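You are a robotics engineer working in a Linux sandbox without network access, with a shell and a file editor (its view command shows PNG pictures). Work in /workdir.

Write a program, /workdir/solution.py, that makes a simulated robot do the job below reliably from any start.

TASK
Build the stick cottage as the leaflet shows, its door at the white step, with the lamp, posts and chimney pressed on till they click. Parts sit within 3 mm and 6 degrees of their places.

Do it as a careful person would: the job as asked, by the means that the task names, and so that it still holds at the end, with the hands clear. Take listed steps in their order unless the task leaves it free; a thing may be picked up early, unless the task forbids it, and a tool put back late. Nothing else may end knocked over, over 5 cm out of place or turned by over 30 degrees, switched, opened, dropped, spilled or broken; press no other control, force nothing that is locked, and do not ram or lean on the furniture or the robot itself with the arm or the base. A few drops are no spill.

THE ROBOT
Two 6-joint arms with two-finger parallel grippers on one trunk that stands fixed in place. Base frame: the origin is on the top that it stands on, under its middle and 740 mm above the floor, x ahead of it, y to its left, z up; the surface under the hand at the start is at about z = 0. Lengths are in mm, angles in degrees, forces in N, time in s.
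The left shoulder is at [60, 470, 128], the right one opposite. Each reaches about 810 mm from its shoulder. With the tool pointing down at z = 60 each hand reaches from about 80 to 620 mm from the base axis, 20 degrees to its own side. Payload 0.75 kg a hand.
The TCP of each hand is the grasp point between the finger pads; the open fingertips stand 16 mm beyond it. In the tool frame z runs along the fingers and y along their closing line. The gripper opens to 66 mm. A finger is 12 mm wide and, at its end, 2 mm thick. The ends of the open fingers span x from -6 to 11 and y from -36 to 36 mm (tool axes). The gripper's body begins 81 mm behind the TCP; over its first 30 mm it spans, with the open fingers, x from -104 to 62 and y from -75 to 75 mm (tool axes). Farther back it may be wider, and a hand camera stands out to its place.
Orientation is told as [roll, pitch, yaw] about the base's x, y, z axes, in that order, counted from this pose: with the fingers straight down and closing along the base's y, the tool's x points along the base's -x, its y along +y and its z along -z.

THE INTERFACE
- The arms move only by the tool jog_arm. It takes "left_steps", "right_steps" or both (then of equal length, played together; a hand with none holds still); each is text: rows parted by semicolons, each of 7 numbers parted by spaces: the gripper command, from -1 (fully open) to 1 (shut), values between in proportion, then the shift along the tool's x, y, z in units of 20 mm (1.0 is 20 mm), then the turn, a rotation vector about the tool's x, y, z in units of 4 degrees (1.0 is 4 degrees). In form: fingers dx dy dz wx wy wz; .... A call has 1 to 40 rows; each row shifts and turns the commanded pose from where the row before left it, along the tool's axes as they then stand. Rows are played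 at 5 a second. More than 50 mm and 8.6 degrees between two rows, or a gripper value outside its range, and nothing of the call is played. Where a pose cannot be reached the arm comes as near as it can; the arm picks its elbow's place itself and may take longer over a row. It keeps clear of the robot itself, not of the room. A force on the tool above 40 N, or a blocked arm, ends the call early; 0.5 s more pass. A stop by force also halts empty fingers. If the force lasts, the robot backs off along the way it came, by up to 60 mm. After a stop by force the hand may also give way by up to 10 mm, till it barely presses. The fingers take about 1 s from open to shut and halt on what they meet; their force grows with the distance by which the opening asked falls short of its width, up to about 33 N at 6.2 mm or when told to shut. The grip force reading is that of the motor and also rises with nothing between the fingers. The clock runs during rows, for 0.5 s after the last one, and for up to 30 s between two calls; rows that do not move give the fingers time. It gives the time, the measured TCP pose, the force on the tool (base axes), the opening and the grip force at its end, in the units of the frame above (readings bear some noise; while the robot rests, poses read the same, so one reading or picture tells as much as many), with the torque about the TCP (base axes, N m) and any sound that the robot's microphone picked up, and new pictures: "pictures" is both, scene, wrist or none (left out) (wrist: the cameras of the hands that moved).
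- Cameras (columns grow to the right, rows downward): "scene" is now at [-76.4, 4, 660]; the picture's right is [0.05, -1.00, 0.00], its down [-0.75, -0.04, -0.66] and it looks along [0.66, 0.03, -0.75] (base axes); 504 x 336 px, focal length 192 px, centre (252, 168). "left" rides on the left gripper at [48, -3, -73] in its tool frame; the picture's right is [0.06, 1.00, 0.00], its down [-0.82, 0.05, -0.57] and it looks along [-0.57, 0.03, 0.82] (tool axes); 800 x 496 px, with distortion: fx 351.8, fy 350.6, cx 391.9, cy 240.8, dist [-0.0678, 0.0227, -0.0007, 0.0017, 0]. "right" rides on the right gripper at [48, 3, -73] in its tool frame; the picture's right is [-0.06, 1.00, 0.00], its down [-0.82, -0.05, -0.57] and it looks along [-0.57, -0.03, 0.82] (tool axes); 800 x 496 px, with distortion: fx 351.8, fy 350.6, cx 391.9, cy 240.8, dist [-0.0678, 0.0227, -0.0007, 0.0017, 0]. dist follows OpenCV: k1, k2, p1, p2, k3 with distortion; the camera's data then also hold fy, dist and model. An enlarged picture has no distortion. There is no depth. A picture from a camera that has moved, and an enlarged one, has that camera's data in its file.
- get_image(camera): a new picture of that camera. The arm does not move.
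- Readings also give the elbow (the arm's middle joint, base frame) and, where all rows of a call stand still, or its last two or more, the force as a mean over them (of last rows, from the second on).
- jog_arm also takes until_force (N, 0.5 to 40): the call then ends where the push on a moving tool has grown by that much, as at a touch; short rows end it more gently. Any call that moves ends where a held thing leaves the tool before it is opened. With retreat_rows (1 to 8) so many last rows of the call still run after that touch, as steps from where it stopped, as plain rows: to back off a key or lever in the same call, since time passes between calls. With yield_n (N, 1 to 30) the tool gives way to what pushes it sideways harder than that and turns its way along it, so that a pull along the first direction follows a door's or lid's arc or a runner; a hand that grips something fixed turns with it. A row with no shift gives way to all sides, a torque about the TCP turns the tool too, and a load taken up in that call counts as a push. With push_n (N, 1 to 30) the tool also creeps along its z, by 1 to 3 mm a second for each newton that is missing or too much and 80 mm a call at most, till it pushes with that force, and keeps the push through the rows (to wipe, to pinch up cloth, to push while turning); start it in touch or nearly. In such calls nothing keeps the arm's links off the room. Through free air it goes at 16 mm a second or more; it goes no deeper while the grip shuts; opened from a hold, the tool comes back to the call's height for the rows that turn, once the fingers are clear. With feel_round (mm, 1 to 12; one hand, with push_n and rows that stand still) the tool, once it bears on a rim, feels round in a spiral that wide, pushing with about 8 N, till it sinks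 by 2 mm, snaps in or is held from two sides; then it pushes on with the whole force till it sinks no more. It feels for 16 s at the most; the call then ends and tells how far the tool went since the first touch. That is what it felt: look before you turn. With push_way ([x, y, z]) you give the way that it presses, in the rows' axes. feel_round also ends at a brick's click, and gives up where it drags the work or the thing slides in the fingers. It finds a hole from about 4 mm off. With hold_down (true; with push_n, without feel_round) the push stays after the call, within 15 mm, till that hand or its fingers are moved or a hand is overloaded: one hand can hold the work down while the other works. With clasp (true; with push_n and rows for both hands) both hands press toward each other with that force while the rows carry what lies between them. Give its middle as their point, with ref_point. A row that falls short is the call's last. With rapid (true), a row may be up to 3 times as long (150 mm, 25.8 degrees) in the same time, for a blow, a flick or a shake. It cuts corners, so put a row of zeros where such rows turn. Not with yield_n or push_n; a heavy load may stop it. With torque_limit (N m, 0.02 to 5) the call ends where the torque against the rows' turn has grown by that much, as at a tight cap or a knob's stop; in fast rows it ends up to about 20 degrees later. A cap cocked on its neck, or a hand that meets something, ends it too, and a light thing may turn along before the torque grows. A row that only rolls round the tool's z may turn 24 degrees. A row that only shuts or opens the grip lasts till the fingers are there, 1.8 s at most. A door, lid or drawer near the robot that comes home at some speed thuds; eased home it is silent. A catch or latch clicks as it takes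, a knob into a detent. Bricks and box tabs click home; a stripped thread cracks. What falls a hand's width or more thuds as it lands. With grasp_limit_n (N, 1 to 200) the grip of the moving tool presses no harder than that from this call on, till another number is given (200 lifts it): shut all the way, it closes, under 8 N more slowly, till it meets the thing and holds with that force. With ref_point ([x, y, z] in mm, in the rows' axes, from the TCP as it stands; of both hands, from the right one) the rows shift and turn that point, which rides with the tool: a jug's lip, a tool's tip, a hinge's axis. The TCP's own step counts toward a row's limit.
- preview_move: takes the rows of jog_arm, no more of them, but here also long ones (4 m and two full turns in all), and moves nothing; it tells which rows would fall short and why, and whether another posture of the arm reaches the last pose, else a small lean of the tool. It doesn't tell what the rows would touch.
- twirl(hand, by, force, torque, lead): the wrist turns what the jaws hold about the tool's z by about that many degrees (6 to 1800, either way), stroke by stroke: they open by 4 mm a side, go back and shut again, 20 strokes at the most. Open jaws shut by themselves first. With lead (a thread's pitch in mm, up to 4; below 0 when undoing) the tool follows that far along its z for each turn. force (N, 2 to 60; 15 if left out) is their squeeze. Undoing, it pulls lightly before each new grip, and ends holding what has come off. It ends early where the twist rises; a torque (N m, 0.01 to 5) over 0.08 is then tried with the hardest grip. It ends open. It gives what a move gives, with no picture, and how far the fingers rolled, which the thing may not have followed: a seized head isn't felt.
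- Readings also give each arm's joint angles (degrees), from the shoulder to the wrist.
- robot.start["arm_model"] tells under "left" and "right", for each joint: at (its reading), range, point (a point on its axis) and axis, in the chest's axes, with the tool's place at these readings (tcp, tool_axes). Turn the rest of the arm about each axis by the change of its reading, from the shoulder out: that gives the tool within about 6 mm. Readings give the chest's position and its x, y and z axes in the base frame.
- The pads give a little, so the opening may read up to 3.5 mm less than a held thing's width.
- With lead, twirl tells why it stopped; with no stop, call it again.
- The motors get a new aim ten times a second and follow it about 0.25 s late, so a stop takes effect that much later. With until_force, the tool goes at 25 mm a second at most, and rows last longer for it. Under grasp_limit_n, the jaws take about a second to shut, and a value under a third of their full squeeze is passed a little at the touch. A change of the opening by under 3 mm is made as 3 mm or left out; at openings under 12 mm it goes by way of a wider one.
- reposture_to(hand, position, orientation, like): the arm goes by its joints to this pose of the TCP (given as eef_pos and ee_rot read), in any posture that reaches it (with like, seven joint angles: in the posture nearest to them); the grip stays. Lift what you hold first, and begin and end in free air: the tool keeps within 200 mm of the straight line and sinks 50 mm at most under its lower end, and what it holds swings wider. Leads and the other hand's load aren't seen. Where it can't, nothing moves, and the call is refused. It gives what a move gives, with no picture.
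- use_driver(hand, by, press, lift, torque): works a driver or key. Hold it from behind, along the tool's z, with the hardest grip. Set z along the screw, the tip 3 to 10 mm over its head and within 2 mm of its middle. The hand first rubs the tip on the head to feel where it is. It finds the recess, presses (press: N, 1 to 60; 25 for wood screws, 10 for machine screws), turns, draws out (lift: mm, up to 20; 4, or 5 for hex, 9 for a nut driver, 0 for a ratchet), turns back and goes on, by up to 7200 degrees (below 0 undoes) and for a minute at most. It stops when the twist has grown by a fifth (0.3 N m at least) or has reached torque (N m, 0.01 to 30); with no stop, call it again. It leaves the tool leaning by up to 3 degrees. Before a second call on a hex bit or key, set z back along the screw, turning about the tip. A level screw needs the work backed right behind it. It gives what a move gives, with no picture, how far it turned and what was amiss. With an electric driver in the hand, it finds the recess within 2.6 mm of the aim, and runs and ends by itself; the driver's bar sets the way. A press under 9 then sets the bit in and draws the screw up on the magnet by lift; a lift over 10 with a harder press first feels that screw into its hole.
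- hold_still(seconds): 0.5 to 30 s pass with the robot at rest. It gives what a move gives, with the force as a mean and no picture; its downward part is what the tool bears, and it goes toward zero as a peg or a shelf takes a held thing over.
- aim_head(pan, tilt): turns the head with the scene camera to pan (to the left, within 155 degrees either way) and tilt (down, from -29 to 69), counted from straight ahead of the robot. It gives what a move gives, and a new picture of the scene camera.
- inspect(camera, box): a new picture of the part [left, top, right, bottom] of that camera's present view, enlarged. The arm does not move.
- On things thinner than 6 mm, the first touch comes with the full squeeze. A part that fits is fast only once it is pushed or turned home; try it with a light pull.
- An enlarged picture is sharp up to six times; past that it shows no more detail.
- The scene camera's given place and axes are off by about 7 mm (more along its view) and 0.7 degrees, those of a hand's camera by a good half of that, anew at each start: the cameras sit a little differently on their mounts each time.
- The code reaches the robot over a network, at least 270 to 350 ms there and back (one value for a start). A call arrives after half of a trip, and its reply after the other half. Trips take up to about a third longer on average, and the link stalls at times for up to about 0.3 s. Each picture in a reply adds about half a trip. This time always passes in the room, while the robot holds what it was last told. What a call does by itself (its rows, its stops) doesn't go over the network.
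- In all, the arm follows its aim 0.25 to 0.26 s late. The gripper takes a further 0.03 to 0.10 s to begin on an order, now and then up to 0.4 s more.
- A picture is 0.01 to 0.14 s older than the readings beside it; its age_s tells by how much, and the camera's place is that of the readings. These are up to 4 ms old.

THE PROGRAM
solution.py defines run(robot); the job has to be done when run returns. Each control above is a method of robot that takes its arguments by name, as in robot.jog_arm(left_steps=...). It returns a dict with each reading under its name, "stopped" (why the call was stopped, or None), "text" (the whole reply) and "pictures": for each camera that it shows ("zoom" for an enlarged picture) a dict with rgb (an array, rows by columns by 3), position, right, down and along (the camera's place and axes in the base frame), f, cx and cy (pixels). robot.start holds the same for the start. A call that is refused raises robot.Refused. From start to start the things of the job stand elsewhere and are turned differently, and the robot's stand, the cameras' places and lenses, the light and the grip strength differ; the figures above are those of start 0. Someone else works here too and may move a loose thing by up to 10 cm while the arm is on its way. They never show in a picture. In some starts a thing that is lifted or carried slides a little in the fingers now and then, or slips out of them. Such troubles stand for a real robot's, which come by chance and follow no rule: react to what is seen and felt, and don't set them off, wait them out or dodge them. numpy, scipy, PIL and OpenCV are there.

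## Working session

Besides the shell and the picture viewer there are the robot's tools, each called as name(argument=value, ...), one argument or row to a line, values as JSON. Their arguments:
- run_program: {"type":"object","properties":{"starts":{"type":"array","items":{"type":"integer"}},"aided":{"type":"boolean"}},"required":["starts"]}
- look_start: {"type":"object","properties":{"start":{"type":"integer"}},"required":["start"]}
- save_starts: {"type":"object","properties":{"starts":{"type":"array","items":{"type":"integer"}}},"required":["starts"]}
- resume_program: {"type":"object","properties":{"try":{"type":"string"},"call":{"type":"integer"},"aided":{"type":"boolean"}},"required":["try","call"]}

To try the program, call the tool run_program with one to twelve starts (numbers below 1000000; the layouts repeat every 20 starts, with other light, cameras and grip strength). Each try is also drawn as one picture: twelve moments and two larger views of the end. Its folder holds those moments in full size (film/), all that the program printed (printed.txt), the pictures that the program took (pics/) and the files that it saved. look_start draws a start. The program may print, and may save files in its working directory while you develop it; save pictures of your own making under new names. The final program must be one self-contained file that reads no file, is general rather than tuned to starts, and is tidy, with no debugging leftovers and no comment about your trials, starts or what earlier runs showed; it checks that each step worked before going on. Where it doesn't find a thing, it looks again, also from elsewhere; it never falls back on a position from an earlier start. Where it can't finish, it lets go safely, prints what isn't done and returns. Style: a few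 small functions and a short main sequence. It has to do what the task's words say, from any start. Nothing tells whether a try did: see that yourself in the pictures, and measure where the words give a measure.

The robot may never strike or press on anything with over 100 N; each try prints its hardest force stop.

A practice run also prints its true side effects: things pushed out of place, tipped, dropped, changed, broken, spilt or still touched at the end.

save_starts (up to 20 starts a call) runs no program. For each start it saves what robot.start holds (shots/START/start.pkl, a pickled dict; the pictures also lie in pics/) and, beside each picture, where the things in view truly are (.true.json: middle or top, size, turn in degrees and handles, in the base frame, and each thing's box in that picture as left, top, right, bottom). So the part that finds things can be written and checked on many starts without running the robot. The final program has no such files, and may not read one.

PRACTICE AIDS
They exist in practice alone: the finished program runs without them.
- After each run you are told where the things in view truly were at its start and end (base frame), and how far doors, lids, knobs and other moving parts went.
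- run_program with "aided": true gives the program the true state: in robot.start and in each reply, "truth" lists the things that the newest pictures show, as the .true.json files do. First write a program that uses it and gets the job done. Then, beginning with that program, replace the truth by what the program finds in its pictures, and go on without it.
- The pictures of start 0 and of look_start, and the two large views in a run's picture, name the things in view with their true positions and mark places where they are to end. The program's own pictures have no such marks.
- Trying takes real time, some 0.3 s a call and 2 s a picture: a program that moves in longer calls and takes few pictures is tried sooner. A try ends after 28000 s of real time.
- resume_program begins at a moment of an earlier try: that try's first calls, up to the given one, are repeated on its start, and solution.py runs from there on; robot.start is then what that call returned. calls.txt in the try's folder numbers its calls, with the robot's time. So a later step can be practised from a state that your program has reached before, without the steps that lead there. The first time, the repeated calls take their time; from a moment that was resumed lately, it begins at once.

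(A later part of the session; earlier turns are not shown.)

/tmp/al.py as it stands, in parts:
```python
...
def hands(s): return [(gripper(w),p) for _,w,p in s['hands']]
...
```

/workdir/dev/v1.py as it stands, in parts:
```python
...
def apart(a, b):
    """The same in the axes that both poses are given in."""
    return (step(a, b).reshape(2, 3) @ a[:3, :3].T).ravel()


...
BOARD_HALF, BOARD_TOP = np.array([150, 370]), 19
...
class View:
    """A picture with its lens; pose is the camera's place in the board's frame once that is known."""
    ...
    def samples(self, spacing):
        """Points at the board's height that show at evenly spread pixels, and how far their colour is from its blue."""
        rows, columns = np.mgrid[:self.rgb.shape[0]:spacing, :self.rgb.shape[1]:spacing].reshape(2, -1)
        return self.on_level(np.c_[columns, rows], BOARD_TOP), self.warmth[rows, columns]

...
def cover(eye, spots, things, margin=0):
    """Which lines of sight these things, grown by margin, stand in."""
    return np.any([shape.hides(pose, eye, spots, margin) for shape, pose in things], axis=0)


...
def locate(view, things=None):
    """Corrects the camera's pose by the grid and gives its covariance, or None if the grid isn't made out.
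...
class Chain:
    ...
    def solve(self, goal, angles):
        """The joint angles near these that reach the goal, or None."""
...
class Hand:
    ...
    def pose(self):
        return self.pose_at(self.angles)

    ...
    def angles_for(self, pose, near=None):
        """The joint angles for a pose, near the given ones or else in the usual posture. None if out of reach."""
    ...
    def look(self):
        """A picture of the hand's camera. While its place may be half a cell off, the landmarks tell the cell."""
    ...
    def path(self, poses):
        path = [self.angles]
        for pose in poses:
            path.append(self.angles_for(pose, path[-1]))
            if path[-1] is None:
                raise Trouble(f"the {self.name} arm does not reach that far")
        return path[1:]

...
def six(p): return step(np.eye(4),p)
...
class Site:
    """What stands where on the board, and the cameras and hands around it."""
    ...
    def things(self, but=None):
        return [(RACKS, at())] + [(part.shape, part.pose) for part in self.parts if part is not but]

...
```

```bash
cd /workdir && for r in 075_start652781 075_start763899 075_start429453 075_start196128; do echo == $r; ls runs/$r | head; cat runs/$r/printed.txt; ls runs/$r/pics | wc -l; wc -l runs/$r/calls.txt; done; head -30 runs/075_start652781/calls.txt | cut -c1-200
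```

```text
== 075_start652781
calls.txt
film
film.png
pics
printed.txt
solution.py
Only 5 of the 6 parts that were pressed on are heard to hold.
710
896 runs/075_start652781/calls.txt
== 075_start763899
calls.txt
film
film.png
pics
printed.txt
solution.py
Setback with the back right post: it is not where it was. Looking again.
Setback with the back right post: it is not where it was. Looking again.
Setback with the back right post: it is not where it was. Looking again.
Setback with the back right post: it is not where it was. Looking again.
Setback with the back right post: it is not where it was. Looking again.
Stopped at the back right post: it could not be put in place. Not built in: back right post, front right post, back left post, front left post, plain wall, left window wall, right window wall, door wall, roof, chimney
128
107 runs/075_start763899/calls.txt
== 075_start429453
calls.txt
film
film.png
pics
printed.txt
solution.py
Stopped at the roof: it is not in the fingers. Not built in: roof
Only 5 of the 6 parts that were pressed on are heard to hold.
452
423 runs/075_start429453/calls.txt
== 075_start196128
calls.txt
film
film.png
pics
printed.txt
solution.py
Setback with the roof: the right arm was stopped on its way. Looking again.
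404
397 runs/075_start196128/calls.txt
1 2.5 s get_image
2 3.5 s get_image
3 9.5 s jog_arm
4 11.0 s jog_arm
5 11.3 s get_image
6 17.2 s jog_arm
7 18.7 s jog_arm
8 19.2 s get_image
9 20.0 s inspect
10 24.6 s jog_arm
11 29.3 s jog_arm
12 29.7 s get_image
13 34.5 s jog_arm
14 36.8 s jog_arm
15 37.1 s get_image
16 39.5 s jog_arm
17 39.9 s get_image
18 42.2 s jog_arm
19 45.8 s jog_arm
20 46.1 s get_image
21 46.7 s inspect
22 47.3 s inspect
23 52.0 s jog_arm
24 56.1 s jog_arm
25 60.2 s jog_arm
26 64.3 s jog_arm
27 64.7 s get_image
28 65.3 s inspect
29 65.8 s inspect
30 68.5 s jog_arm
```

```bash
cd /workdir && cat /tmp/v/t5009.py; cat /tmp/v/sheet.py; cat mk mkfinal
```

```text
import sys,json; sys.path.insert(0,'/workdir/dev')
from v1 import *
import v1
from PIL import Image
def load(k):
    import glob
    f=glob.glob(f'/workdir/runs/062_start5009/pics/{k}_*.png')[0]; j=json.load(open(f[:-3]+'json')); j['rgb']=np.array(Image.open(f).convert('RGB'))
    return j
print({k:v for k,v in load('308').items() if k!='rgb'})
board=at(314,80,0)
parts=kit(); plot=parts[0]; by={p.name:p for p in parts}
plot.pose=at(-5,0,19)
for p in parts[1:9]:
    plot.shape=Shape(*plot.shape.solids,*[moved(p.place,s) for s in p.shape.solids])
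left=[plot,by['door wall'],by['roof'],by['chimney']]
def things(but=None): return [(RACKS,at())]+[(p.shape,p.pose) for p in left if p is not but]
eye=inv(TIP)@frame(Rotation.from_matrix(np.array([[-0.06,1,0],[-0.82,-0.05,-0.57],[-0.57,-0.03,0.82]]).T).as_matrix(),[48,3,-73])
nominal=by['roof'].pose; true=at(-8,-237,19,2)
V={}
by['roof'].pose=true
for k in ('304','308','313','314'):
    v=View(load(k)); v.pose=inv(board)@v.read; print(k,locate(v,things()) is not None, six(v.pose)[:3]); V[k]=v
def check(tag):
    for k in ('304','308'):
        v=V[k]; w=by['door wall']; others=things(w)+[(gripper(24),v.pose@inv(eye))]
        pose,share=fit(w.shape,w.pose,[3,3,.3,.5,.5,3],[v],others)
        print(tag,k,step(w.pose,pose),round(share,2),round(misfit(v,w.shape,pose,others),3))
by['roof'].pose=nominal; check('roof at old place')
for name in ('roof','chimney'):
    part=by[name]; home=level(part.pose,BOARD_TOP); turns=[home@at(yaw=y) for y in range(0,part.kind.turns.step,15)]
    z=View(load('313'),V['313'].pose); others=things(part)+[(gripper(66),V['314'].pose@inv(eye))]
    fits=[fit(part.shape,p,[3,3,.01,.01,.01,5],[z,V['314']],others) for p in (home,*search(z,part.shape,turns,others))]
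    print(name,[(six(p)[[0,1,5]],round(float(s),2),round(float(misfit(z,part.shape,p,others)),2)) for p,s in fits])
    pose,share=best(e for e in fits if misfit(z,part.shape,e[0],others)<0.1); part.pose=level(pose,BOARD_TOP)
check('roof found')
import cv2,glob,numpy as np,sys
d=sys.argv[1]; names=sys.argv[3:]; n=int(sys.argv[2])
I=[]
for k in names:
    f=glob.glob(f'{d}/pics/{k}_*.png')[0]; i=cv2.resize(cv2.imread(f),(600,372)); cv2.putText(i,f.split('/')[-1],(5,20),0,0.6,(0,255,0),2); I.append(i)
while len(I)%n: I.append(np.zeros_like(I[0]))
cv2.imwrite('/tmp/v/sheet.png',np.vstack([np.hstack(I[i:i+n]) for i in range(0,len(I),n)]))
#!/bin/bash
cd /workdir/dev; cat p1_geometry.py p2_shapes.py p3_vision.py p4_hand.py hooks.py p5_site.py p6_job.py > v1.py; cat v1.py "$@" > ../solution.py
#!/usr/bin/env python3
import re
parts=[open(f'/workdir/dev/{n}.py').read() for n in ('p1_geometry','p2_shapes','p3_vision','p4_hand','p5_site','p6_job')]
text='\n\n\n'.join('\n'.join(l for l in p.split('\n') if not l.rstrip().endswith('#dbg')).strip('\n') for p in parts)+'\n'
open('/workdir/solution.py','w').write(text)
compile(text,'solution.py','exec')
print(len(text.split('\n')),'lines; longest',max(map(len,text.split('\n'))))
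```

```bash
cd /workdir && ls runs/075_start763899/pics | grep png | tr '\n' ' '; echo; ./py /tmp/v/sheet.py runs/075_start763899 2 014 016 018 020
```

```text
000_left.png 000_right.png 000_scene.png 001_left.png 002_right.png 006_left.png 010_right.png 011_zoom.png 016_right.png 020_right.png 022_right.png 027_right.png 028_zoom.png 029_zoom.png 033_right.png 034_zoom.png 035_zoom.png 038_right.png 039_zoom.png 040_zoom.png 048_right.png 049_zoom.png 051_zoom.png 055_right.png 059_left.png 064_left.png 065_zoom.png 066_right.png 067_zoom.png 069_right.png 070_zoom.png 071_left.png 075_left.png 081_left.png 082_zoom.png 083_right.png 084_zoom.png 086_right.png 087_zoom.png 088_left.png 092_left.png 097_left.png 098_zoom.png 099_right.png 100_zoom.png 102_right.png 103_zoom.png 104_left.png 108_left.png 113_left.png 114_zoom.png 115_right.png 116_zoom.png 117_right.png 118_zoom.png 120_left.png 123_left.png 128_left.png 129_zoom.png 130_right.png 131_zoom.png 133_right.png 134_zoom.png 135_left.png Traceback (most recent call last):
  File "/tmp/v/sheet.py", line 5, in <module>
    f=glob.glob(f'{d}/pics/{k}_*.png')[0]; i=cv2.resize(cv2.imread(f),(600,372)); cv2.putText(i,f.split('/')[-1],(5,20),0,0.6,(0,255,0),2); I.append(i)
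      ~~~~~~~~~~~~~~~~~~~~~~~~~~~~~~~~^^^
IndexError: list index out of range
```

View /workdir/runs/075_start763899/film.png

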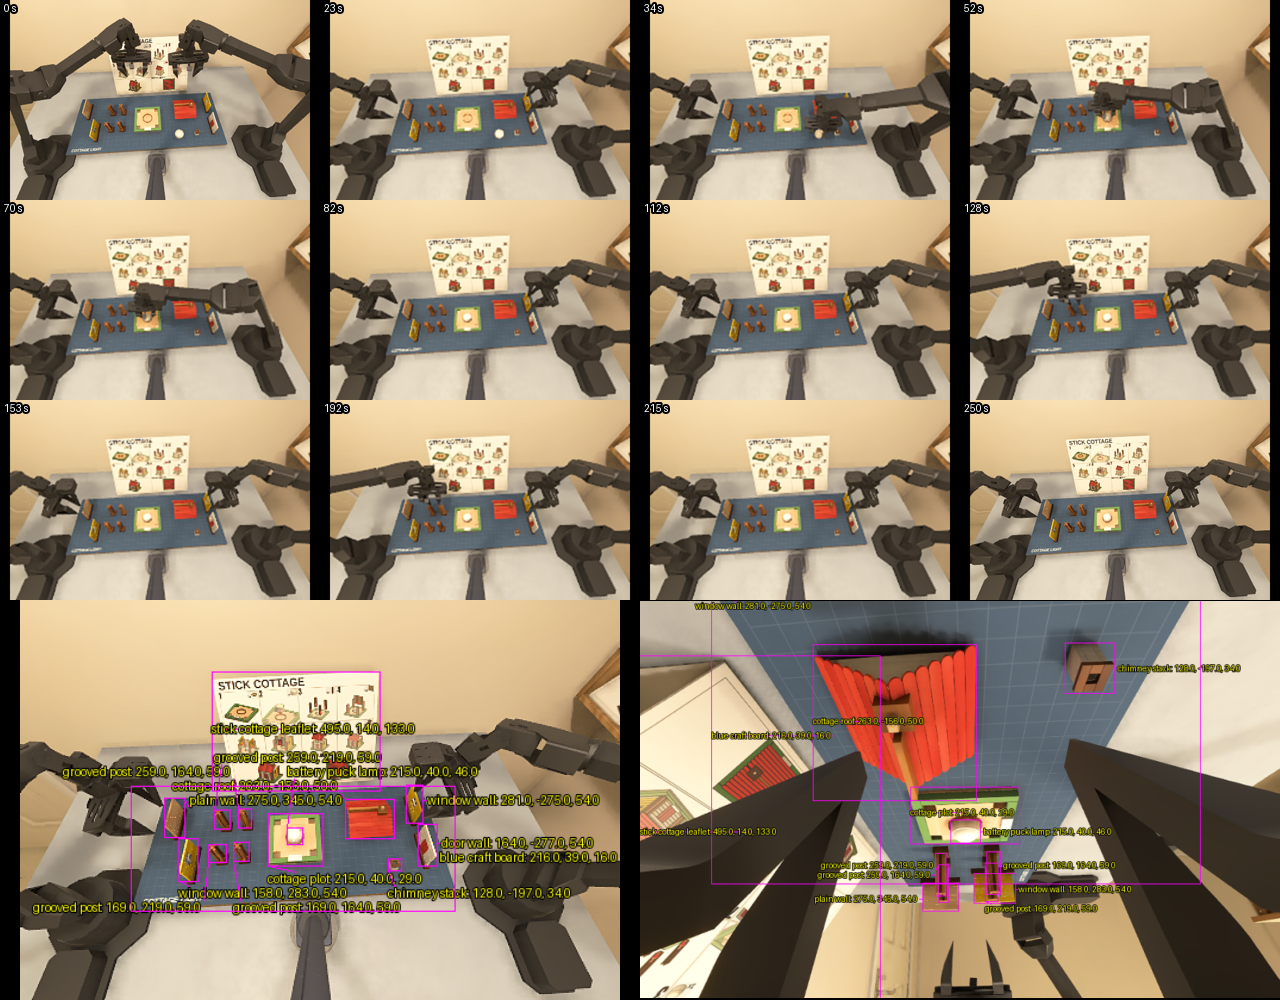

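```bash
cd /workdir && ./py /tmp/v/sheet.py runs/075_start763899 2 000 001 006 059 064 075
```

```text
(no output)
```

View /tmp/v/sheet.png

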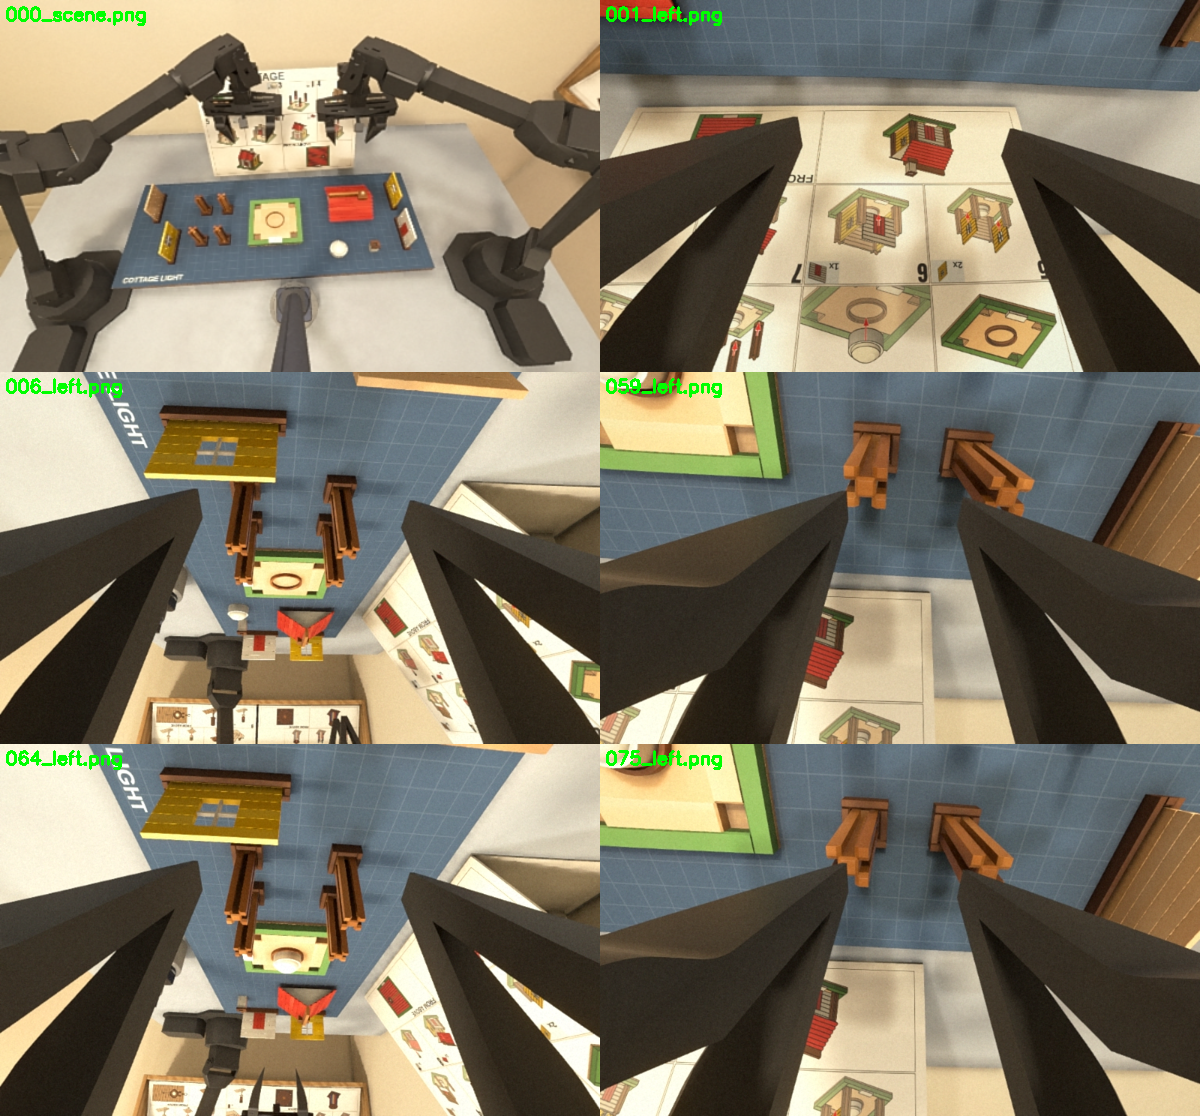

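save_starts(
  starts=[763899,652781,429453],
)

```text
shots/763899: start.pkl, pics/000_scene.true.json, pics/000_right.true.json, pics/000_left.true.json
shots/652781: start.pkl, pics/000_scene.true.json, pics/000_right.true.json, pics/000_left.true.json
shots/429453: start.pkl, pics/000_scene.true.json, pics/000_right.true.json, pics/000_left.true.json
```

```bash
cd /workdir && cat /tmp/v/mc.py; cat runs/075_start763899/pics/001_left.json; ls shots | wc -l; grep -n "dbg" dev/p4_hand.py dev/p5_site.py dev/p6_job.py | cut -c1-260; cat dev/hooks.py
```

```text
import sys,pickle,io,contextlib,time
from v1 import *
import v1
class R:
    def __init__(s,n): s.start=pickle.load(open(f'/workdir/shots/{n}/start.pkl','rb'))
def fresh(site,upto):
    site.parts=kit(); site.plot,*site.todo=site.parts; site.built=[]; site.due=0
    site.posts=[p for p in site.todo if p.shape is POST]; site.roof=site.todo[-1].base
    by={p.name:p for p in site.parts}
    for p in list(site.todo):
        if p.name==upto: break
        p.pose=p.goal; site.add(p)
    return by
def park(site):
    for h in site.hands.values():
        side=1 if h.name=='left' else -1
        h.angles=h.angles_for(at(0,280*side,150,-90*side)@twist([0,0,0,0,-20,0])@DOWN)
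def scatter(site,p,rng):
    while True:
        d,a=rng.uniform(40,100),rng.uniform(0,2*np.pi)
        pose=at(d*np.cos(a),d*np.sin(a))@p.pose@at(yaw=rng.uniform(-30,30))
        P=moved(pose,p.shape.points)
        if (abs(P[:,:2])>BOARD_HALF).any(): continue
        if min(s.gap(q,P) for s,q in site.things(p))<0.3: continue
        if min(p.shape.gap(pose,moved(q,s.points)) for s,q in site.things(p))<0.3: continue
        p.pose=pose; return
if __name__=='__main__':
    rng=np.random.default_rng(int(sys.argv[1])); out={}
    for n in map(int,sys.argv[3:]):
        site=Site(R(n)); park(site)
        for target,mover in (('lamp','lamp'),('lamp','roof'),('lamp','chimney'),('chimney','chimney'),('roof','roof'),('door wall','roof'),('right window wall','roof')):
            by=fresh(site,target); home=by[mover].pose; place=by[target].place
            for k in range(int(sys.argv[2])):
                by[mover].pose=home; scatter(site,by[mover],rng)
                buf=io.StringIO()
                try:
                    with contextlib.redirect_stdout(buf): plan(site,site.hands['right'],by[target])
                    res=buf.getvalue().split('lean')[1].split(' t ')[0].strip()
                except Trouble: res='FAIL'; print(n,target,mover,six(by[mover].pose)[[0,1,5]],flush=True)
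                out.setdefault((target,mover),[]).append(res)
    from collections import Counter
    for k,v in out.items(): print(k,sorted(Counter(v).items()))
{"position": [295.8, 75.5, 302.2], "right": [-0.0517, 0.9984, 0.0227], "down": [0.825, 0.0299, 0.5645], "along": [0.5629, 0.0479, -0.8252], "f": 351.8, "cx": 391.9, "cy": 240.8, "fy": 350.6, "dist": [-0.0678, 0.0227, -0.0007, 0.0017, 0], "model": "radial", "age_s": 0.054}65
dev/p4_hand.py:149:        if spread is None: print('      no grid', self.name)  #dbg
dev/p4_hand.py:151:            miss, seen = apart(camera, self.view.pose), self.view.pose  #dbg
dev/p4_hand.py:154:            if unsure or norm(miss[:3]) > 1.5: print('      look', self.name, unsure, miss, apart(self.pose @ self.eye, seen))  #dbg
dev/p4_hand.py:179:        if reply['stopped'] or 'heard' in reply['text']: print('      !!', reply['time'], reply['stopped'], [l for l in reply['text'].split('\n') if 'heard' in l], 'w', self.width)  #dbg
dev/p4_hand.py:253:            print('    nudge', miss())  #dbg
dev/p5_site.py:70:        self.built = []  #dbg
dev/p5_site.py:86:                print('scene', radius, step(self.scene.pose, closer.pose))  #dbg
dev/p5_site.py:124:        if z > 290: print('      no clear way')  #dbg
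dev/p5_site.py:153:        print('     plot', part.name, step(at(), pose)[[0, 1, 5]], len(fits), round(share, 2))  #dbg
dev/p5_site.py:163:        print('  seen', step(part.pose, pose), round(share, 2), round(wrong, 3))  #dbg
dev/p5_site.py:167:        collect('spot', self, part, [view])  #dbg
dev/p5_site.py:185:            print('  find', part.name, [(step(at(), p)[[0, 1, 5]], round(float(s), 2), round(float(misfit(view, part.shape, p, others)), 2)) for p, s in fits])  #dbg
dev/p5_site.py:186:            dump('find ' + part.name, view, home, others)  #dbg
dev/p5_site.py:197:        self.built.append((part.name, part.place))  #dbg
dev/p6_job.py:21:            print('=====', part.name, 'lean', lean, lift or '', 't', hand.reply['time'])  #dbg
dev/p6_job.py:50:    print('  at grasp', step(part.pose @ part.grasp, hand.pose))  #dbg
dev/p6_job.py:56:    print('  held', step(inv(part.grasp), part.held), 'w', hand.width)  #dbg
dev/p6_job.py:80:    print('     held change', step(hand.pose @ part.held, part.pose), round(share, 2), len(fits))  #dbg
dev/p6_job.py:81:    keep(part.name, views, [(part.shape, part.pose), (part.base.shape, part.base.pose)], site.around(part))  #dbg
dev/p6_job.py:82:    collect('measure' if hanging else 'in', site, part, views)  #dbg
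dev/p6_job.py:109:    print('   by sight  ', miss())  #dbg
dev/p6_job.py:115:        print('   by reading', miss())  #dbg
dev/p6_job.py:118:            print('   by sight  ', miss())  #dbg
dev/p6_job.py:130:    print('  in', off_by(hand, part))  #dbg
dev/p6_job.py:137:        print('  STIRRED', off_by(hand, part))  #dbg
dev/p6_job.py:143:    print('  in by sight', off_by(hand, part))  #dbg
dev/p6_job.py:146:        print('  ends', ends.ravel())  #dbg
dev/p6_job.py:156:    site.track(roof, views)  #dbg
dev/p6_job.py:157:    print('  ROOF OFF', step(roof.goal, roof.pose)[[0, 1, 5]], 'chimney', apart(roof.goal @ part.place, hand.pose @ part.held))  #dbg
dev/p6_job.py:160:    views = site.views(hand, roof.pose[:3, 3]); site.track(site.plot, views); site.track(roof, views)  #dbg
dev/p6_job.py:161:    print('  ROOF NOW', step(roof.goal, roof.pose)[[0, 1, 5]], 'chimney', apart(roof.goal @ part.place, hand.pose @ part.held), 'plot', six(site.plot.pose)[[0, 1, 5]])  #dbg
dev/p6_job.py:162:    roof.pose = roof.goal  #dbg
dev/p6_job.py:169:    print('  down', off_by(hand, part))  #dbg
dev/p6_job.py:175:            print('  press', force, off_by(hand, part))  #dbg
dev/p6_job.py:190:        print('  AGAIN')  #dbg
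dev/p6_job.py:201:    print('  FINAL', part.name, miss, round(share, 2))  #dbg
dev/p6_job.py:202:    keep(part.name + ' final', views, [(part.shape, pose), (part.base.shape, part.base.pose)], site.around(part))  #dbg
dev/p6_job.py:203:    collect('final', site, part, views)  #dbg
dev/p6_job.py:204:    if part.name == 'chimney':  #dbg
dev/p6_job.py:205:        v = site.views(hand, part.base.pose[:3, 3]); site.track(site.plot, v); site.track(part.base, v)  #dbg
dev/p6_job.py:206:        print('  ROOF END', step(part.base.goal, part.base.pose)[[0, 1, 5]], 'plot', six(site.plot.pose)[[0, 1, 5]], 'leans', hand.pose[:2, 2])  #dbg
dev/p6_job.py:269:    print('  ON', post.name, lean, apart(post.goal @ tips, hand.pose))  #dbg
dev/p6_job.py:271:    print('  PRESSED', force, apart(post.goal @ tips, hand.pose))  #dbg
dev/p6_job.py:272:    keep('pressed', site.views(hand, moved(post.goal, [0, 0, 70])), [(POST, post.goal), (gripper(0), hand.pose)])  #dbg
dev/p6_job.py:280:    print('===== refasten', covered, 't', hand.reply['time'])  #dbg
dev/p6_job.py:318:    print('CLICKS', site.clicks, 't', hand.reply['time']); save_moves(site)  #dbg


# ---------------------------------------------------------------- dev hooks
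import pickle
np.set_printoptions(precision=2, suppress=True, linewidth=200)
LOG = []
def overlay(view,items,others=(),scale=1,crop=None,size=None):
    I=cv2.resize(view.rgb.astype(np.uint8),None,fx=scale,fy=scale,interpolation=cv2.INTER_CUBIC); allp=[]
    for (shape,pose),col in zip(items,[(0,255,0),(255,0,255),(0,255,255),(255,255,0)]*6):
        P=moved(pose,shape.points); eye=view.pose[:3,3]; ok=~shape.hides(pose,eye,P)
        for o,pl in others: ok&=~o.hides(pl,eye,P)
        px=view.pixels(P); ok&=view.inside(px); allp.append(px[ok])
        for u in px[ok]: cv2.circle(I,tuple(int(round(x)) for x in ((u+.5)*scale-.5)*16),int(14*max(1,scale/2.5)),col,-1,cv2.LINE_AA,4)
    if crop and len(allp[0]):
        lo,hi=allp[0].min(0),allp[0].max(0); c=(lo+hi)/2*scale; r=max(hi-lo)*scale/2+crop*scale
        I=cv2.getRectSubPix(I,(int(2*r),int(2*r)),tuple(float(x) for x in c))
    if size: I=cv2.resize(I,(size,int(size*I.shape[0]/I.shape[1])),interpolation=cv2.INTER_AREA)
    return I
def snap(name,I): cv2.imwrite(name+'.png',I[...,::-1])
def six(p): return step(np.eye(4),p)
def state(tag,h):
    r=h.reply; extra=[l for l in r['text'].split('\n') if not l.startswith(('left_','right_','time','chest','head')) and 'joints allow' not in l]
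    print(f"{tag} t={r['time']} {six(h.pose)[:3]} rot {six(h.pose@inv(DOWN))[3:]} F {r[h.name+'_contact_force']} w {h.width} g {r[h.name+'_grasp_force']} elbow {h.angles[2]:.0f}",r['stopped'] or '',' | '.join(extra)[:300])
VERBOSE = False
COUNT = [0]
def keep(name, views, items, others=()):
    COUNT[0] += 1
    I = [overlay(v, items, others) for v in views]
    I = [cv2.resize(i, (int(i.shape[1] * 496 / i.shape[0]), 496)) for i in I]
    cv2.imwrite(f'k{COUNT[0]:03d}_{name.replace(" ", "_")}.jpg', np.hstack(I)[..., ::-1], [1, 88])
def dump(name, view, pose, others):
    COUNT[0] += 1
    d = {**view.__dict__, 'slopes': None, 'blue': None, 'rgb': view.rgb.astype(np.uint8)}
    pickle.dump((name, d, pose, [(s.solids, p) for s, p in others]), open(f'd{COUNT[0]:03d}_{name.replace(" ", "_")}.pkl', 'wb'))
def truth(site, keys):
    T = site.robot.get_image(camera='scene').get('truth', [])
    print('  truth', [(t['name'], t['centre'], t['yaw'], t['tilt']) for t in T if any(k in t['name'] for k in keys)])
def pack(view):
    return {**{k: view.__dict__[k] for k in ('focal', 'lens', 'dist', 'pose')}, 'rgb': cv2.imencode('.jpg', view.rgb.astype(np.uint8), [1, 96])[1]}
SETS = []
def collect(tag, site, part, views):
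    SETS.append(dict(tag=tag, name=part.name, views=[pack(v) for v in views], pose=part.pose, base=part.base.name, plot=site.plot.pose,
                     parts=[(p.name, p.pose) for p in site.parts], built=list(site.built), hands=[(h.name, round(h.width), h.pose) for h in site.hands.values()], grasp=part.grasp, hand=part.hand))
    if tag == 'final': pickle.dump(SETS, open('sets.pkl', 'wb'))
def unpack(d):
    pic = dict(rgb=cv2.imdecode(d['rgb'], 1), f=d['focal'], fy=d['lens'][1, 1], cx=d['lens'][0, 2], cy=d['lens'][1, 2], dist=d['dist'], right=[1, 0, 0], down=[0, 1, 0], along=[0, 0, 1], position=[0, 0, 0])
    return View(pic, d['pose'])
def save_state(site, tag):
    t = site.robot.hold_still(seconds=0.5)['time']
    print('  STATE', tag, t)
    pickle.dump(dict(time=t, parts={p.name: (p.pose, p.place, p.grasp, p.held) for p in site.parts}, built=list(site.built), scene=pack(site.scene),
                     hands={n: {k: getattr(h, k) for k in ('errors', 'doubt', 'eye', 'base', 'heading', 'opening', 'snaps', 'pops', 'chain', 'name', 'sightings')} | {'chain': h.chain.__dict__} for n, h in site.hands.items()}),
                open(f'state_{tag.replace(" ", "_")}.pkl', 'wb'))
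def load_state(robot, d):
    site = Site.__new__(Site); site.robot, site.parts, site.built = robot, kit(), []
    site.plot, *site.todo = site.parts
    for p in site.parts:
        if p.name in d['parts']: p.pose, p.place, p.grasp, p.held = d['parts'][p.name]
    for name, place in d['built']:
        p = next(p for p in site.todo if p.name == name); p.place = place; site.add(p)
    site.scene, site.hands, reply = unpack(d['scene']), {}, robot.hold_still(seconds=0.5)
    for n, v in d['hands'].items():
        h = site.hands[n] = Hand.__new__(Hand); h.sightings = []; h.__dict__.update(v); h.robot = robot; h.landmarks = site.things
        h.chain = Chain.__new__(Chain); h.chain.__dict__.update(v['chain']); h.note(reply); h.load = None
        if len(h.errors) == 9: h.errors = np.r_[h.errors, np.zeros(9)]; h.doubt = np.diag(FIRST_DOUBT / 3) ** 2
        h.aim = h.angles + h.slack * h.heading
    site.hands['left'].other, site.hands['right'].other = site.hands['right'], site.hands['left']
    if site.todo and site.todo[0].held is not None: site.hands[site.todo[0].hand].load = site.todo[0]; site.todo[0].home = site.todo[0].pose
    for h in site.hands.values(): h.look()
    return site
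def torques(h):
    slope = np.degrees(h.chain.forward(h.angles)[1])
    force, torque = h.reply[h.name + "_contact_force"], h.reply[h.name + "_torque"]
    torque = torque - np.cross(h.read[:3, :3] @ TIP[:3, 3] / 1000, force)
    return force @ slope[:3] / 1000 + torque @ slope[3:]
MOVES = []
_plain_play = Hand.play
def _logged_play(self, steps):
    _plain_play(self, steps)
    import sys
    f, names = sys._getframe(1), []
    while f and len(names) < 7: names.append(f.f_code.co_name); f = f.f_back
    MOVES.append((self.name, np.array(steps), self.angles, self.read, self.reply['stopped'], self.load.name if self.load else None, names, self.heading))
Hand.play = _logged_play
def save_moves(site):
    pickle.dump(dict(moves=MOVES, chains={n: h.chain.__dict__ for n, h in site.hands.items()}), open('moves.pkl', 'wb'))
    pickle.dump(SETS, open('sets.pkl', 'wb'))
```

```bash
cd /workdir && cp solution.py /tmp/v/final_now.py && ./mk && cp /tmp/v/final_now.py solution.py && cat > /tmp/v/t763.py <<'EOF'
import sys,json,glob,pickle; sys.path.insert(0,'/workdir/dev')
from v1 import *
import v1
from PIL import Image
run,n=sys.argv[1],sys.argv[2]
def load(k):
    f=glob.glob(f'/workdir/runs/{run}/pics/{k}_*.png')[0]; j=json.load(open(f[:-3]+'json')); j['rgb']=np.array(Image.open(f).convert('RGB')); return j,f.split('_')[-1][:-4]
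class R:
    def __init__(s,n): s.start=pickle.load(open(f'/workdir/shots/{n}/start.pkl','rb'))
    def get_image(s,camera): return {'pictures':{camera:s.pic}}
r=R(n); site=Site(r)
print('board',six(inv(site.hands['left'].base)))
print([(t['name'],t.get('centre'),t.get('yaw')) for t in json.load(open(f'/workdir/shots/{n}/pics/000_scene.true.json')) if 'board' in t['name']])
cam={k:inv(h.read)@View(r.start['pictures'][k]).read for k,h in site.hands.items()}
_rc=v1.right_cell
def rc(view,things):
    spots, warmth = view.samples(14)
    def wrongly_blue(shift):
        bare = spots[warmth < 0.15] + shift
        return np.sum((abs(bare[:, :2]) > BOARD_HALF).any(1) | cover(view.pose[:3, 3] + shift, bare, things))
    print(np.array([[wrongly_blue(np.array([i,j,0])*20) for j in range(-2,3)] for i in range(-2,3)]), (warmth<0.15).sum())
    return _rc(view,things)
v1.right_cell=rc
for k in sys.argv[3:]:
    r.pic,name=load(k); h=site.hands[name]
    h.read=View(r.pic).read@inv(cam[name]); a=h.chain.solve(h.read,h.angles)
    if a is None or k not in ('001','002'):
        a=h.angles_for(h.base@h.read); a=h.chain.solve(h.read,a)
    h.angles=a
    print(k,name); h.look(); print('  errors',h.errors)
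    v=View(r.pic,h.view.pose); print('  check'); s=locate(v,site.things()); print('  ',s is not None, apart(h.view.pose,v.pose))
EOF
./py /tmp/v/t763.py 075_start763899 763899 001 002 006 010 059
```

```text
board [207.23  47.1    0.     0.     0.     0.45]Traceback (most recent call last):
  File "/tmp/v/t763.py", line 13, in <module>
    print([(t['name'],t.get('centre'),t.get('yaw')) for t in json.load(open(f'/workdir/shots/{n}/pics/000_scene.true.json')) if 'board' in t['name']])
                                                                                                                                           ~^^^^^^^^
TypeError: string indices must be integers, not 'str'
```

```bash
cd /workdir && head -c 700 shots/763899/pics/000_scene.true.json; echo; sed -i "s/for t in json.load(open(f'\/workdir\/shots\/{n}\/pics\/000_scene.true.json')) if/for t in json.load(open(f'\/workdir\/shots\/{n}\/pics\/000_scene.true.json'))['things'] if/" /tmp/v/t763.py; ./py /tmp/v/t763.py 075_start763899 763899 001 002 006 010 059
```

```text
{"time_s": 0.0, "things": [{"name": "cottage plot", "centre": [216.0, 39.0, 29.0], "size": [132.0, 132.0, 19.0], "yaw": -89.0, "tilt": 0, "foot_top_z": [19.0, 38.0], "box": [208, 179, 254, 223]}, {"name": "plain wall", "centre": [275.0, 345.0, 54.0], "size": [81.0, 4.0, 70.0], "yaw": 1.0, "tilt": 0, "foot_top_z": [19.0, 89.0], "box": [121, 166, 138, 199]}, {"name": "window wall", "centre": [158.0, 283.0, 54.0], "size": [81.0, 4.0, 70.0], "yaw": 1.0, "tilt": 0, "foot_top_z": [19.0, 89.0], "box": [133, 200, 149, 236]}, {"name": "window wall", "centre": [281.0, -275.0, 54.0], "size": [81.0, 4.0, 70.0], "yaw": 1.0, "tilt": 0, "foot_top_z": [19.0, 89.0], "box": [324, 155, 338, 187]}, {"name": "do
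board [207.23  47.1    0.     0.     0.     0.45]
[('blue craft board', [216.0, 39.0, 16.0], -89.0)]
001 left
[[165 167 163 149 156]
 [ 72  66  55  45  54]
 [ 13   9   4   0  13]
 [112 112 112 112 116]
 [248 248 248 248 248]] 436
      look left True [ -6.97 -10.43  -6.11   0.63   0.2   -0.67] [-0.05 -0.01 -0.01  0.   -0.01  0.  ]
  errors [ 0.8   0.48  0.27 -0.18 -0.14  0.1  -2.52 -6.01 -0.44  0.01  0.01 -0.01  0.02 -0.07  0.24 -0.01 -0.   -0.  ]
  check
[[165 167 163 149 156]
 [ 72  66  55  45  54]
 [ 13   9   4   0  13]
 [112 112 112 112 116]
 [248 248 248 248 248]] 436
   True [-0.04 -0.   -0.01  0.   -0.01  0.  ]
002 right
[[108 106  84  62  72]
 [ 62  53  26   0  12]
 [112 111  94  81  87]
 [176 178 176 173 174]
 [242 242 242 241 241]] 309
      look right True [-10.1   11.53  -4.32  -2.02  -2.82  -0.15] [-0.42  0.03 -0.07 -0.01 -0.09 -0.  ]
  errors [ 1.23  0.2   0.12 -3.28 -0.42  1.11 -9.05  9.32 -0.22 -0.03 -0.04 -0.04  0.09  0.1   0.12  0.03 -0.04  0.01]
  check
[[167 149 132 138 143]
 [106  84  62  72  81]
 [ 53  26   0  12  22]
 [111  94  81  87  93]
 [178 176 173 174 176]] 309
   True [-0.42  0.03 -0.07 -0.01 -0.09 -0.  ]
006 left
[[180 202 186 146 161]
 [127 147 124  85 122]
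 [ 77  98  65   3  81]
 [122 146 128  91 137]
 [158 193 180 152 202]] 412
      look left True [-2.64 14.34 -0.61 -1.12 -0.65  0.43] [-0.05  0.26 -0.2  -0.08 -0.01 -0.01]
  errors [ 1.83  0.73  0.41 -0.19 -1.15  1.27  0.7   8.01  0.66 -0.06 -0.01 -0.14  1.89 -5.74 -1.93 -0.54 -0.74  0.  ]
  check
[[202 186 146 161 187]
 [147 124  85 122 153]
 [ 98  65   3  81 117]
 [146 128  91 137 161]
 [193 180 152 202 210]] 412
   True [-0.05  0.26 -0.2  -0.08 -0.01 -0.01]
010 right
[[262 213 148 184 238]
 [219 154  78 115 170]
 [167  96   0  49 104]
 [197 137  81 123 167]
 [237 196 162 202 234]] 412
      look right True [0.41 1.33 0.17 0.29 0.57 0.01] [ 0.01 -0.   -0.    0.    0.    0.  ]
  errors [ 0.97  0.22  0.06 -2.87  0.01  0.86 -8.18 10.53 -0.13 -0.02 -0.02 -0.05 -0.84  0.27  0.2  -0.03 -0.27  0.01]
  check
[[262 213 148 184 238]
 [219 154  78 115 170]
 [167  96   0  49 104]
 [197 137  81 123 167]
 [237 196 162 202 234]] 412
   True [ 0.01 -0.   -0.    0.    0.    0.  ]
059 left
      look left False [ 2.73 -4.78 -1.07  0.06  0.96  0.45] [-0.23 -0.35 -0.46  0.06 -0.01  0.06]
  errors [ 0.39  1.37 -0.69  0.49 -0.13 -0.04  0.03  3.82 -1.99 -0.09 -0.34 -0.05  5.49 -7.63 -1.34 -0.53 -0.28  0.01]
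  check
[[213 235 214 218 223]
 [155 171 147 107 129]
 [120 123  89   0  80]
 [176 167 139  96 153]
 [215 199 156 143 172]] 572
   True [-0.23 19.65 -0.46  0.06 -0.01  0.06]
```

View /workdir/runs/075_start652781/film.png

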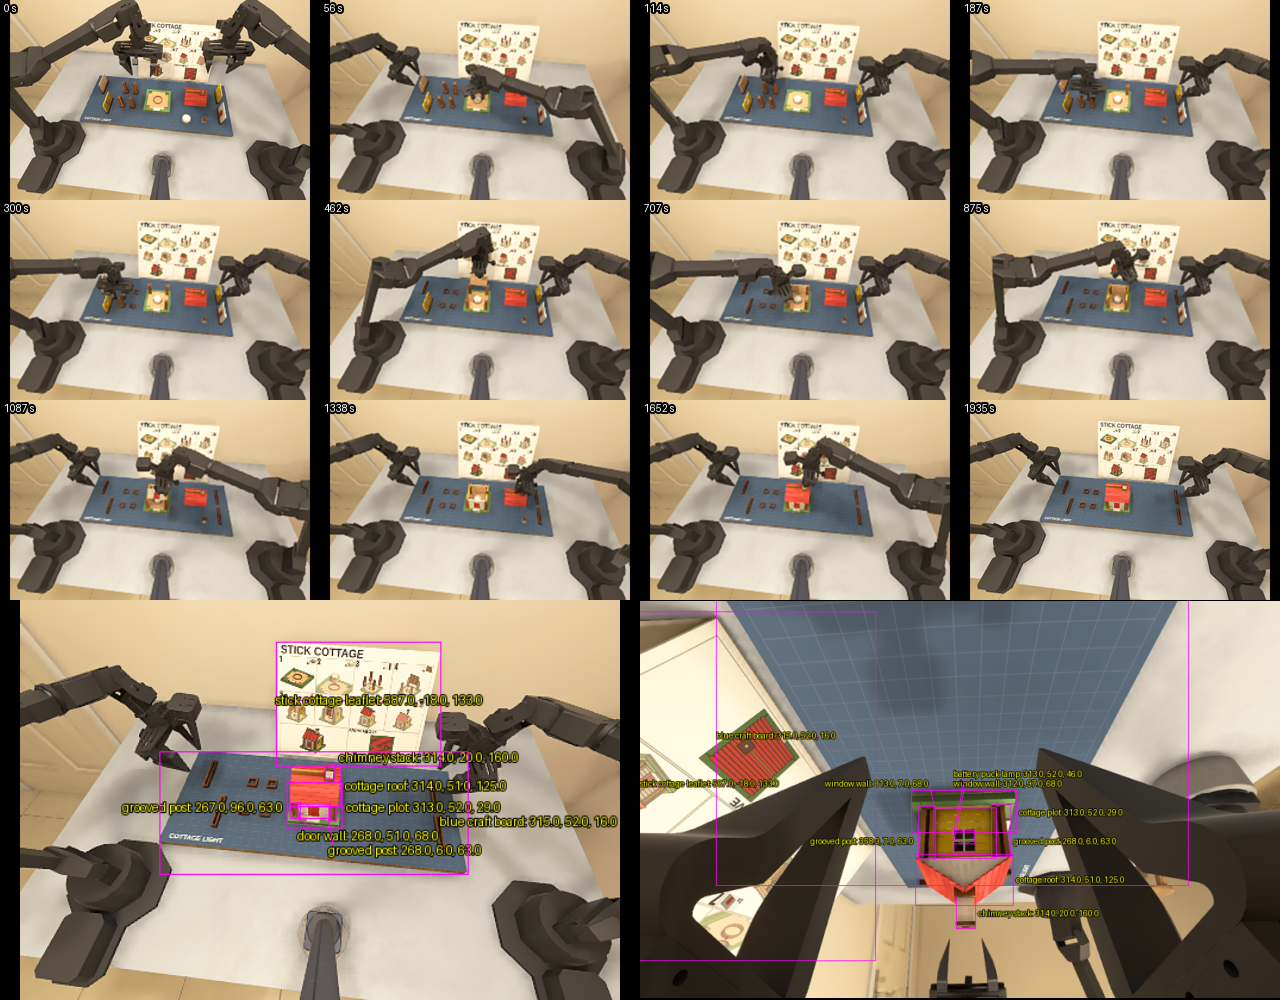

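View /workdir/runs/075_start429453/film.png

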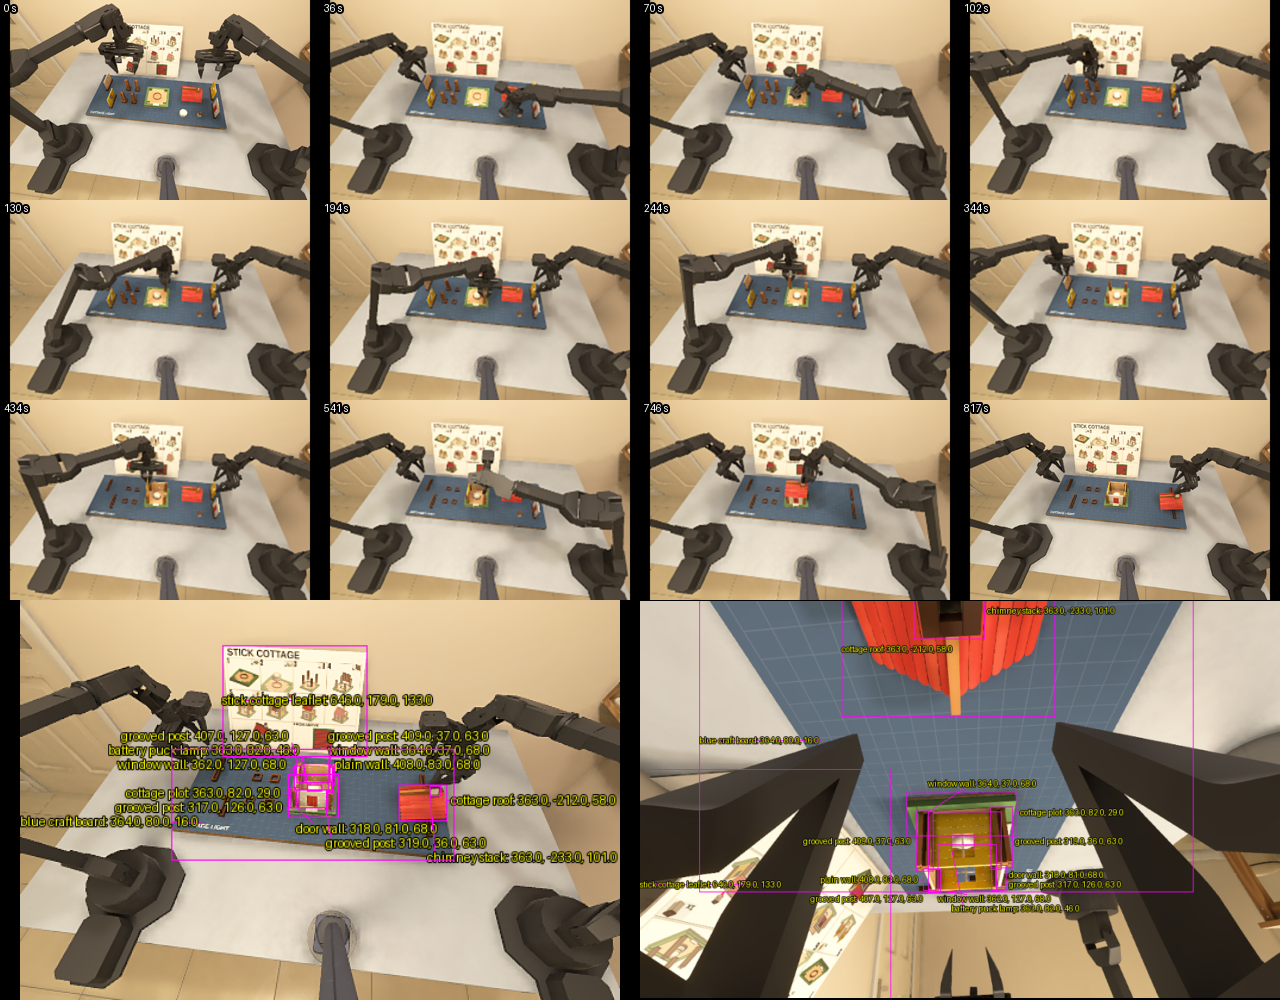

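```bash
cd /workdir && cat > /tmp/v/trace.py <<'EOF'
import sys,json,glob,numpy as np
d=sys.argv[1]; a,b=int(sys.argv[2]),int(sys.argv[3])
for f in sorted(glob.glob(d+'/pics/*.json'),key=lambda f:int(f.split('/')[-1].split('_')[0])):
    k=int(f.split('/')[-1].split('_')[0])
    if a<=k<=b and 'zoom' not in f and 'true' not in f:
        j=json.load(open(f)); print(f.split('/')[-1][:-5],np.round(j['position']).astype(int).tolist(),end=' | ')
EOF
./py /tmp/v/trace.py runs/075_start652781 0 520; echo; ./py - <<'EOF'
import json
for n in (652781,429453):
    print([(t['name'],t['centre'],t['yaw']) for t in json.load(open(f'/workdir/shots/{n}/pics/000_scene.true.json'))['things'] if 'board' in t['name'] or 'plot' in t['name']])
EOF
```

```text
000_left [224, 102, 357] | 000_scene [-85, 7, 649] | 000_right [261, -169, 357] | 001_left [224, 102, 357] | 002_right [261, -168, 357] | 006_left [313, 407, 222] | 010_right [308, -301, 219] | 015_right [173, -124, 143] | 020_right [175, -122, 109] | 022_right [175, -123, 108] | 026_right [270, 25, 140] | 036_right [266, 28, 130] | 040_right [266, 28, 127] | 052_right [260, 25, 175] | 059_right [308, -300, 224] | 063_left [365, 130, 201] | 068_left [362, 130, 164] | 070_left [362, 130, 163] | 074_left [363, -45, 195] | 085_left [366, -45, 180] | 090_left [363, -42, 170] | 099_left [365, -42, 210] | 105_left [227, 174, 211] | 108_left [227, 172, 163] | 111_left [228, 171, 163] | 114_left [227, -2, 195] | 120_left [225, 0, 179] | 127_left [226, -1, 171] | 135_left [226, 0, 211] | 140_left [315, 226, 206] | 145_left [316, 228, 163] | 147_left [316, 228, 162] | 151_left [318, 89, 191] | 156_left [315, 91, 180] | 163_left [315, 90, 169] | 171_left [317, 89, 210] | 176_left [227, 229, 208] | 179_left [229, 226, 162] | 182_left [229, 226, 161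] | 185_left [225, 90, 192] | 191_left [227, 89, 179] | 196_left [226, 90, 180] | 203_left [224, 90, 178] | 210_left [227, 91, 179] | 216_left [226, 90, 179] | 221_left [227, 89, 170] | 228_left [229, 88, 208] | 234_left [334, 355, 198] | 240_left [332, 353, 159] | 242_left [332, 353, 158] | 245_left [364, -5, 254] | 259_left [364, -6, 244] | 264_left [363, 5, 235] | 270_left [362, 6, 216] | 276_left [218, 294, 201] | 280_left [218, 293, 158] | 282_left [218, 294, 156] | 286_left [265, 92, 255] | 297_left [260, 90, 243] | 301_left [270, 90, 228] | 307_left [277, 93, 217] | 313_left [326, 145, 202] | 322_left [236, 143, 205] | 334_left [324, 55, 200] | 347_left [235, 56, 203] | 360_left [323, 147, 205] | 370_left [237, 146, 205] | 381_left [326, 55, 200] | 390_left [235, 52, 203] | 403_left [309, 407, 225] | 406_right [324, -256, 186] | 409_right [323, -258, 150] | 412_right [323, -258, 149] | 415_right [248, 7, 246] | 423_right [250, 9, 236] | 427_right [260, 10, 221] | 434_right [251, 11, 207] | 439_right [310, -305, 222] | 442_left [235, 53, 200] | 453_left [325, 56, 200] | 464_left [325, 146, 203] | 473_left [240, 145, 202] | 484_left [238, 54, 202] | 494_left [326, 55, 199] | 504_left [324, 145, 205] | 514_left [236, 145, 205] | 
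[('cottage plot', [315.0, 52.0, 29.0], -90.0), ('blue craft board', [315.0, 52.0, 16.0], -90.0)]
[('cottage plot', [364.0, 80.0, 29.0], -90.0), ('blue craft board', [364.0, 80.0, 16.0], -90.0)]
```

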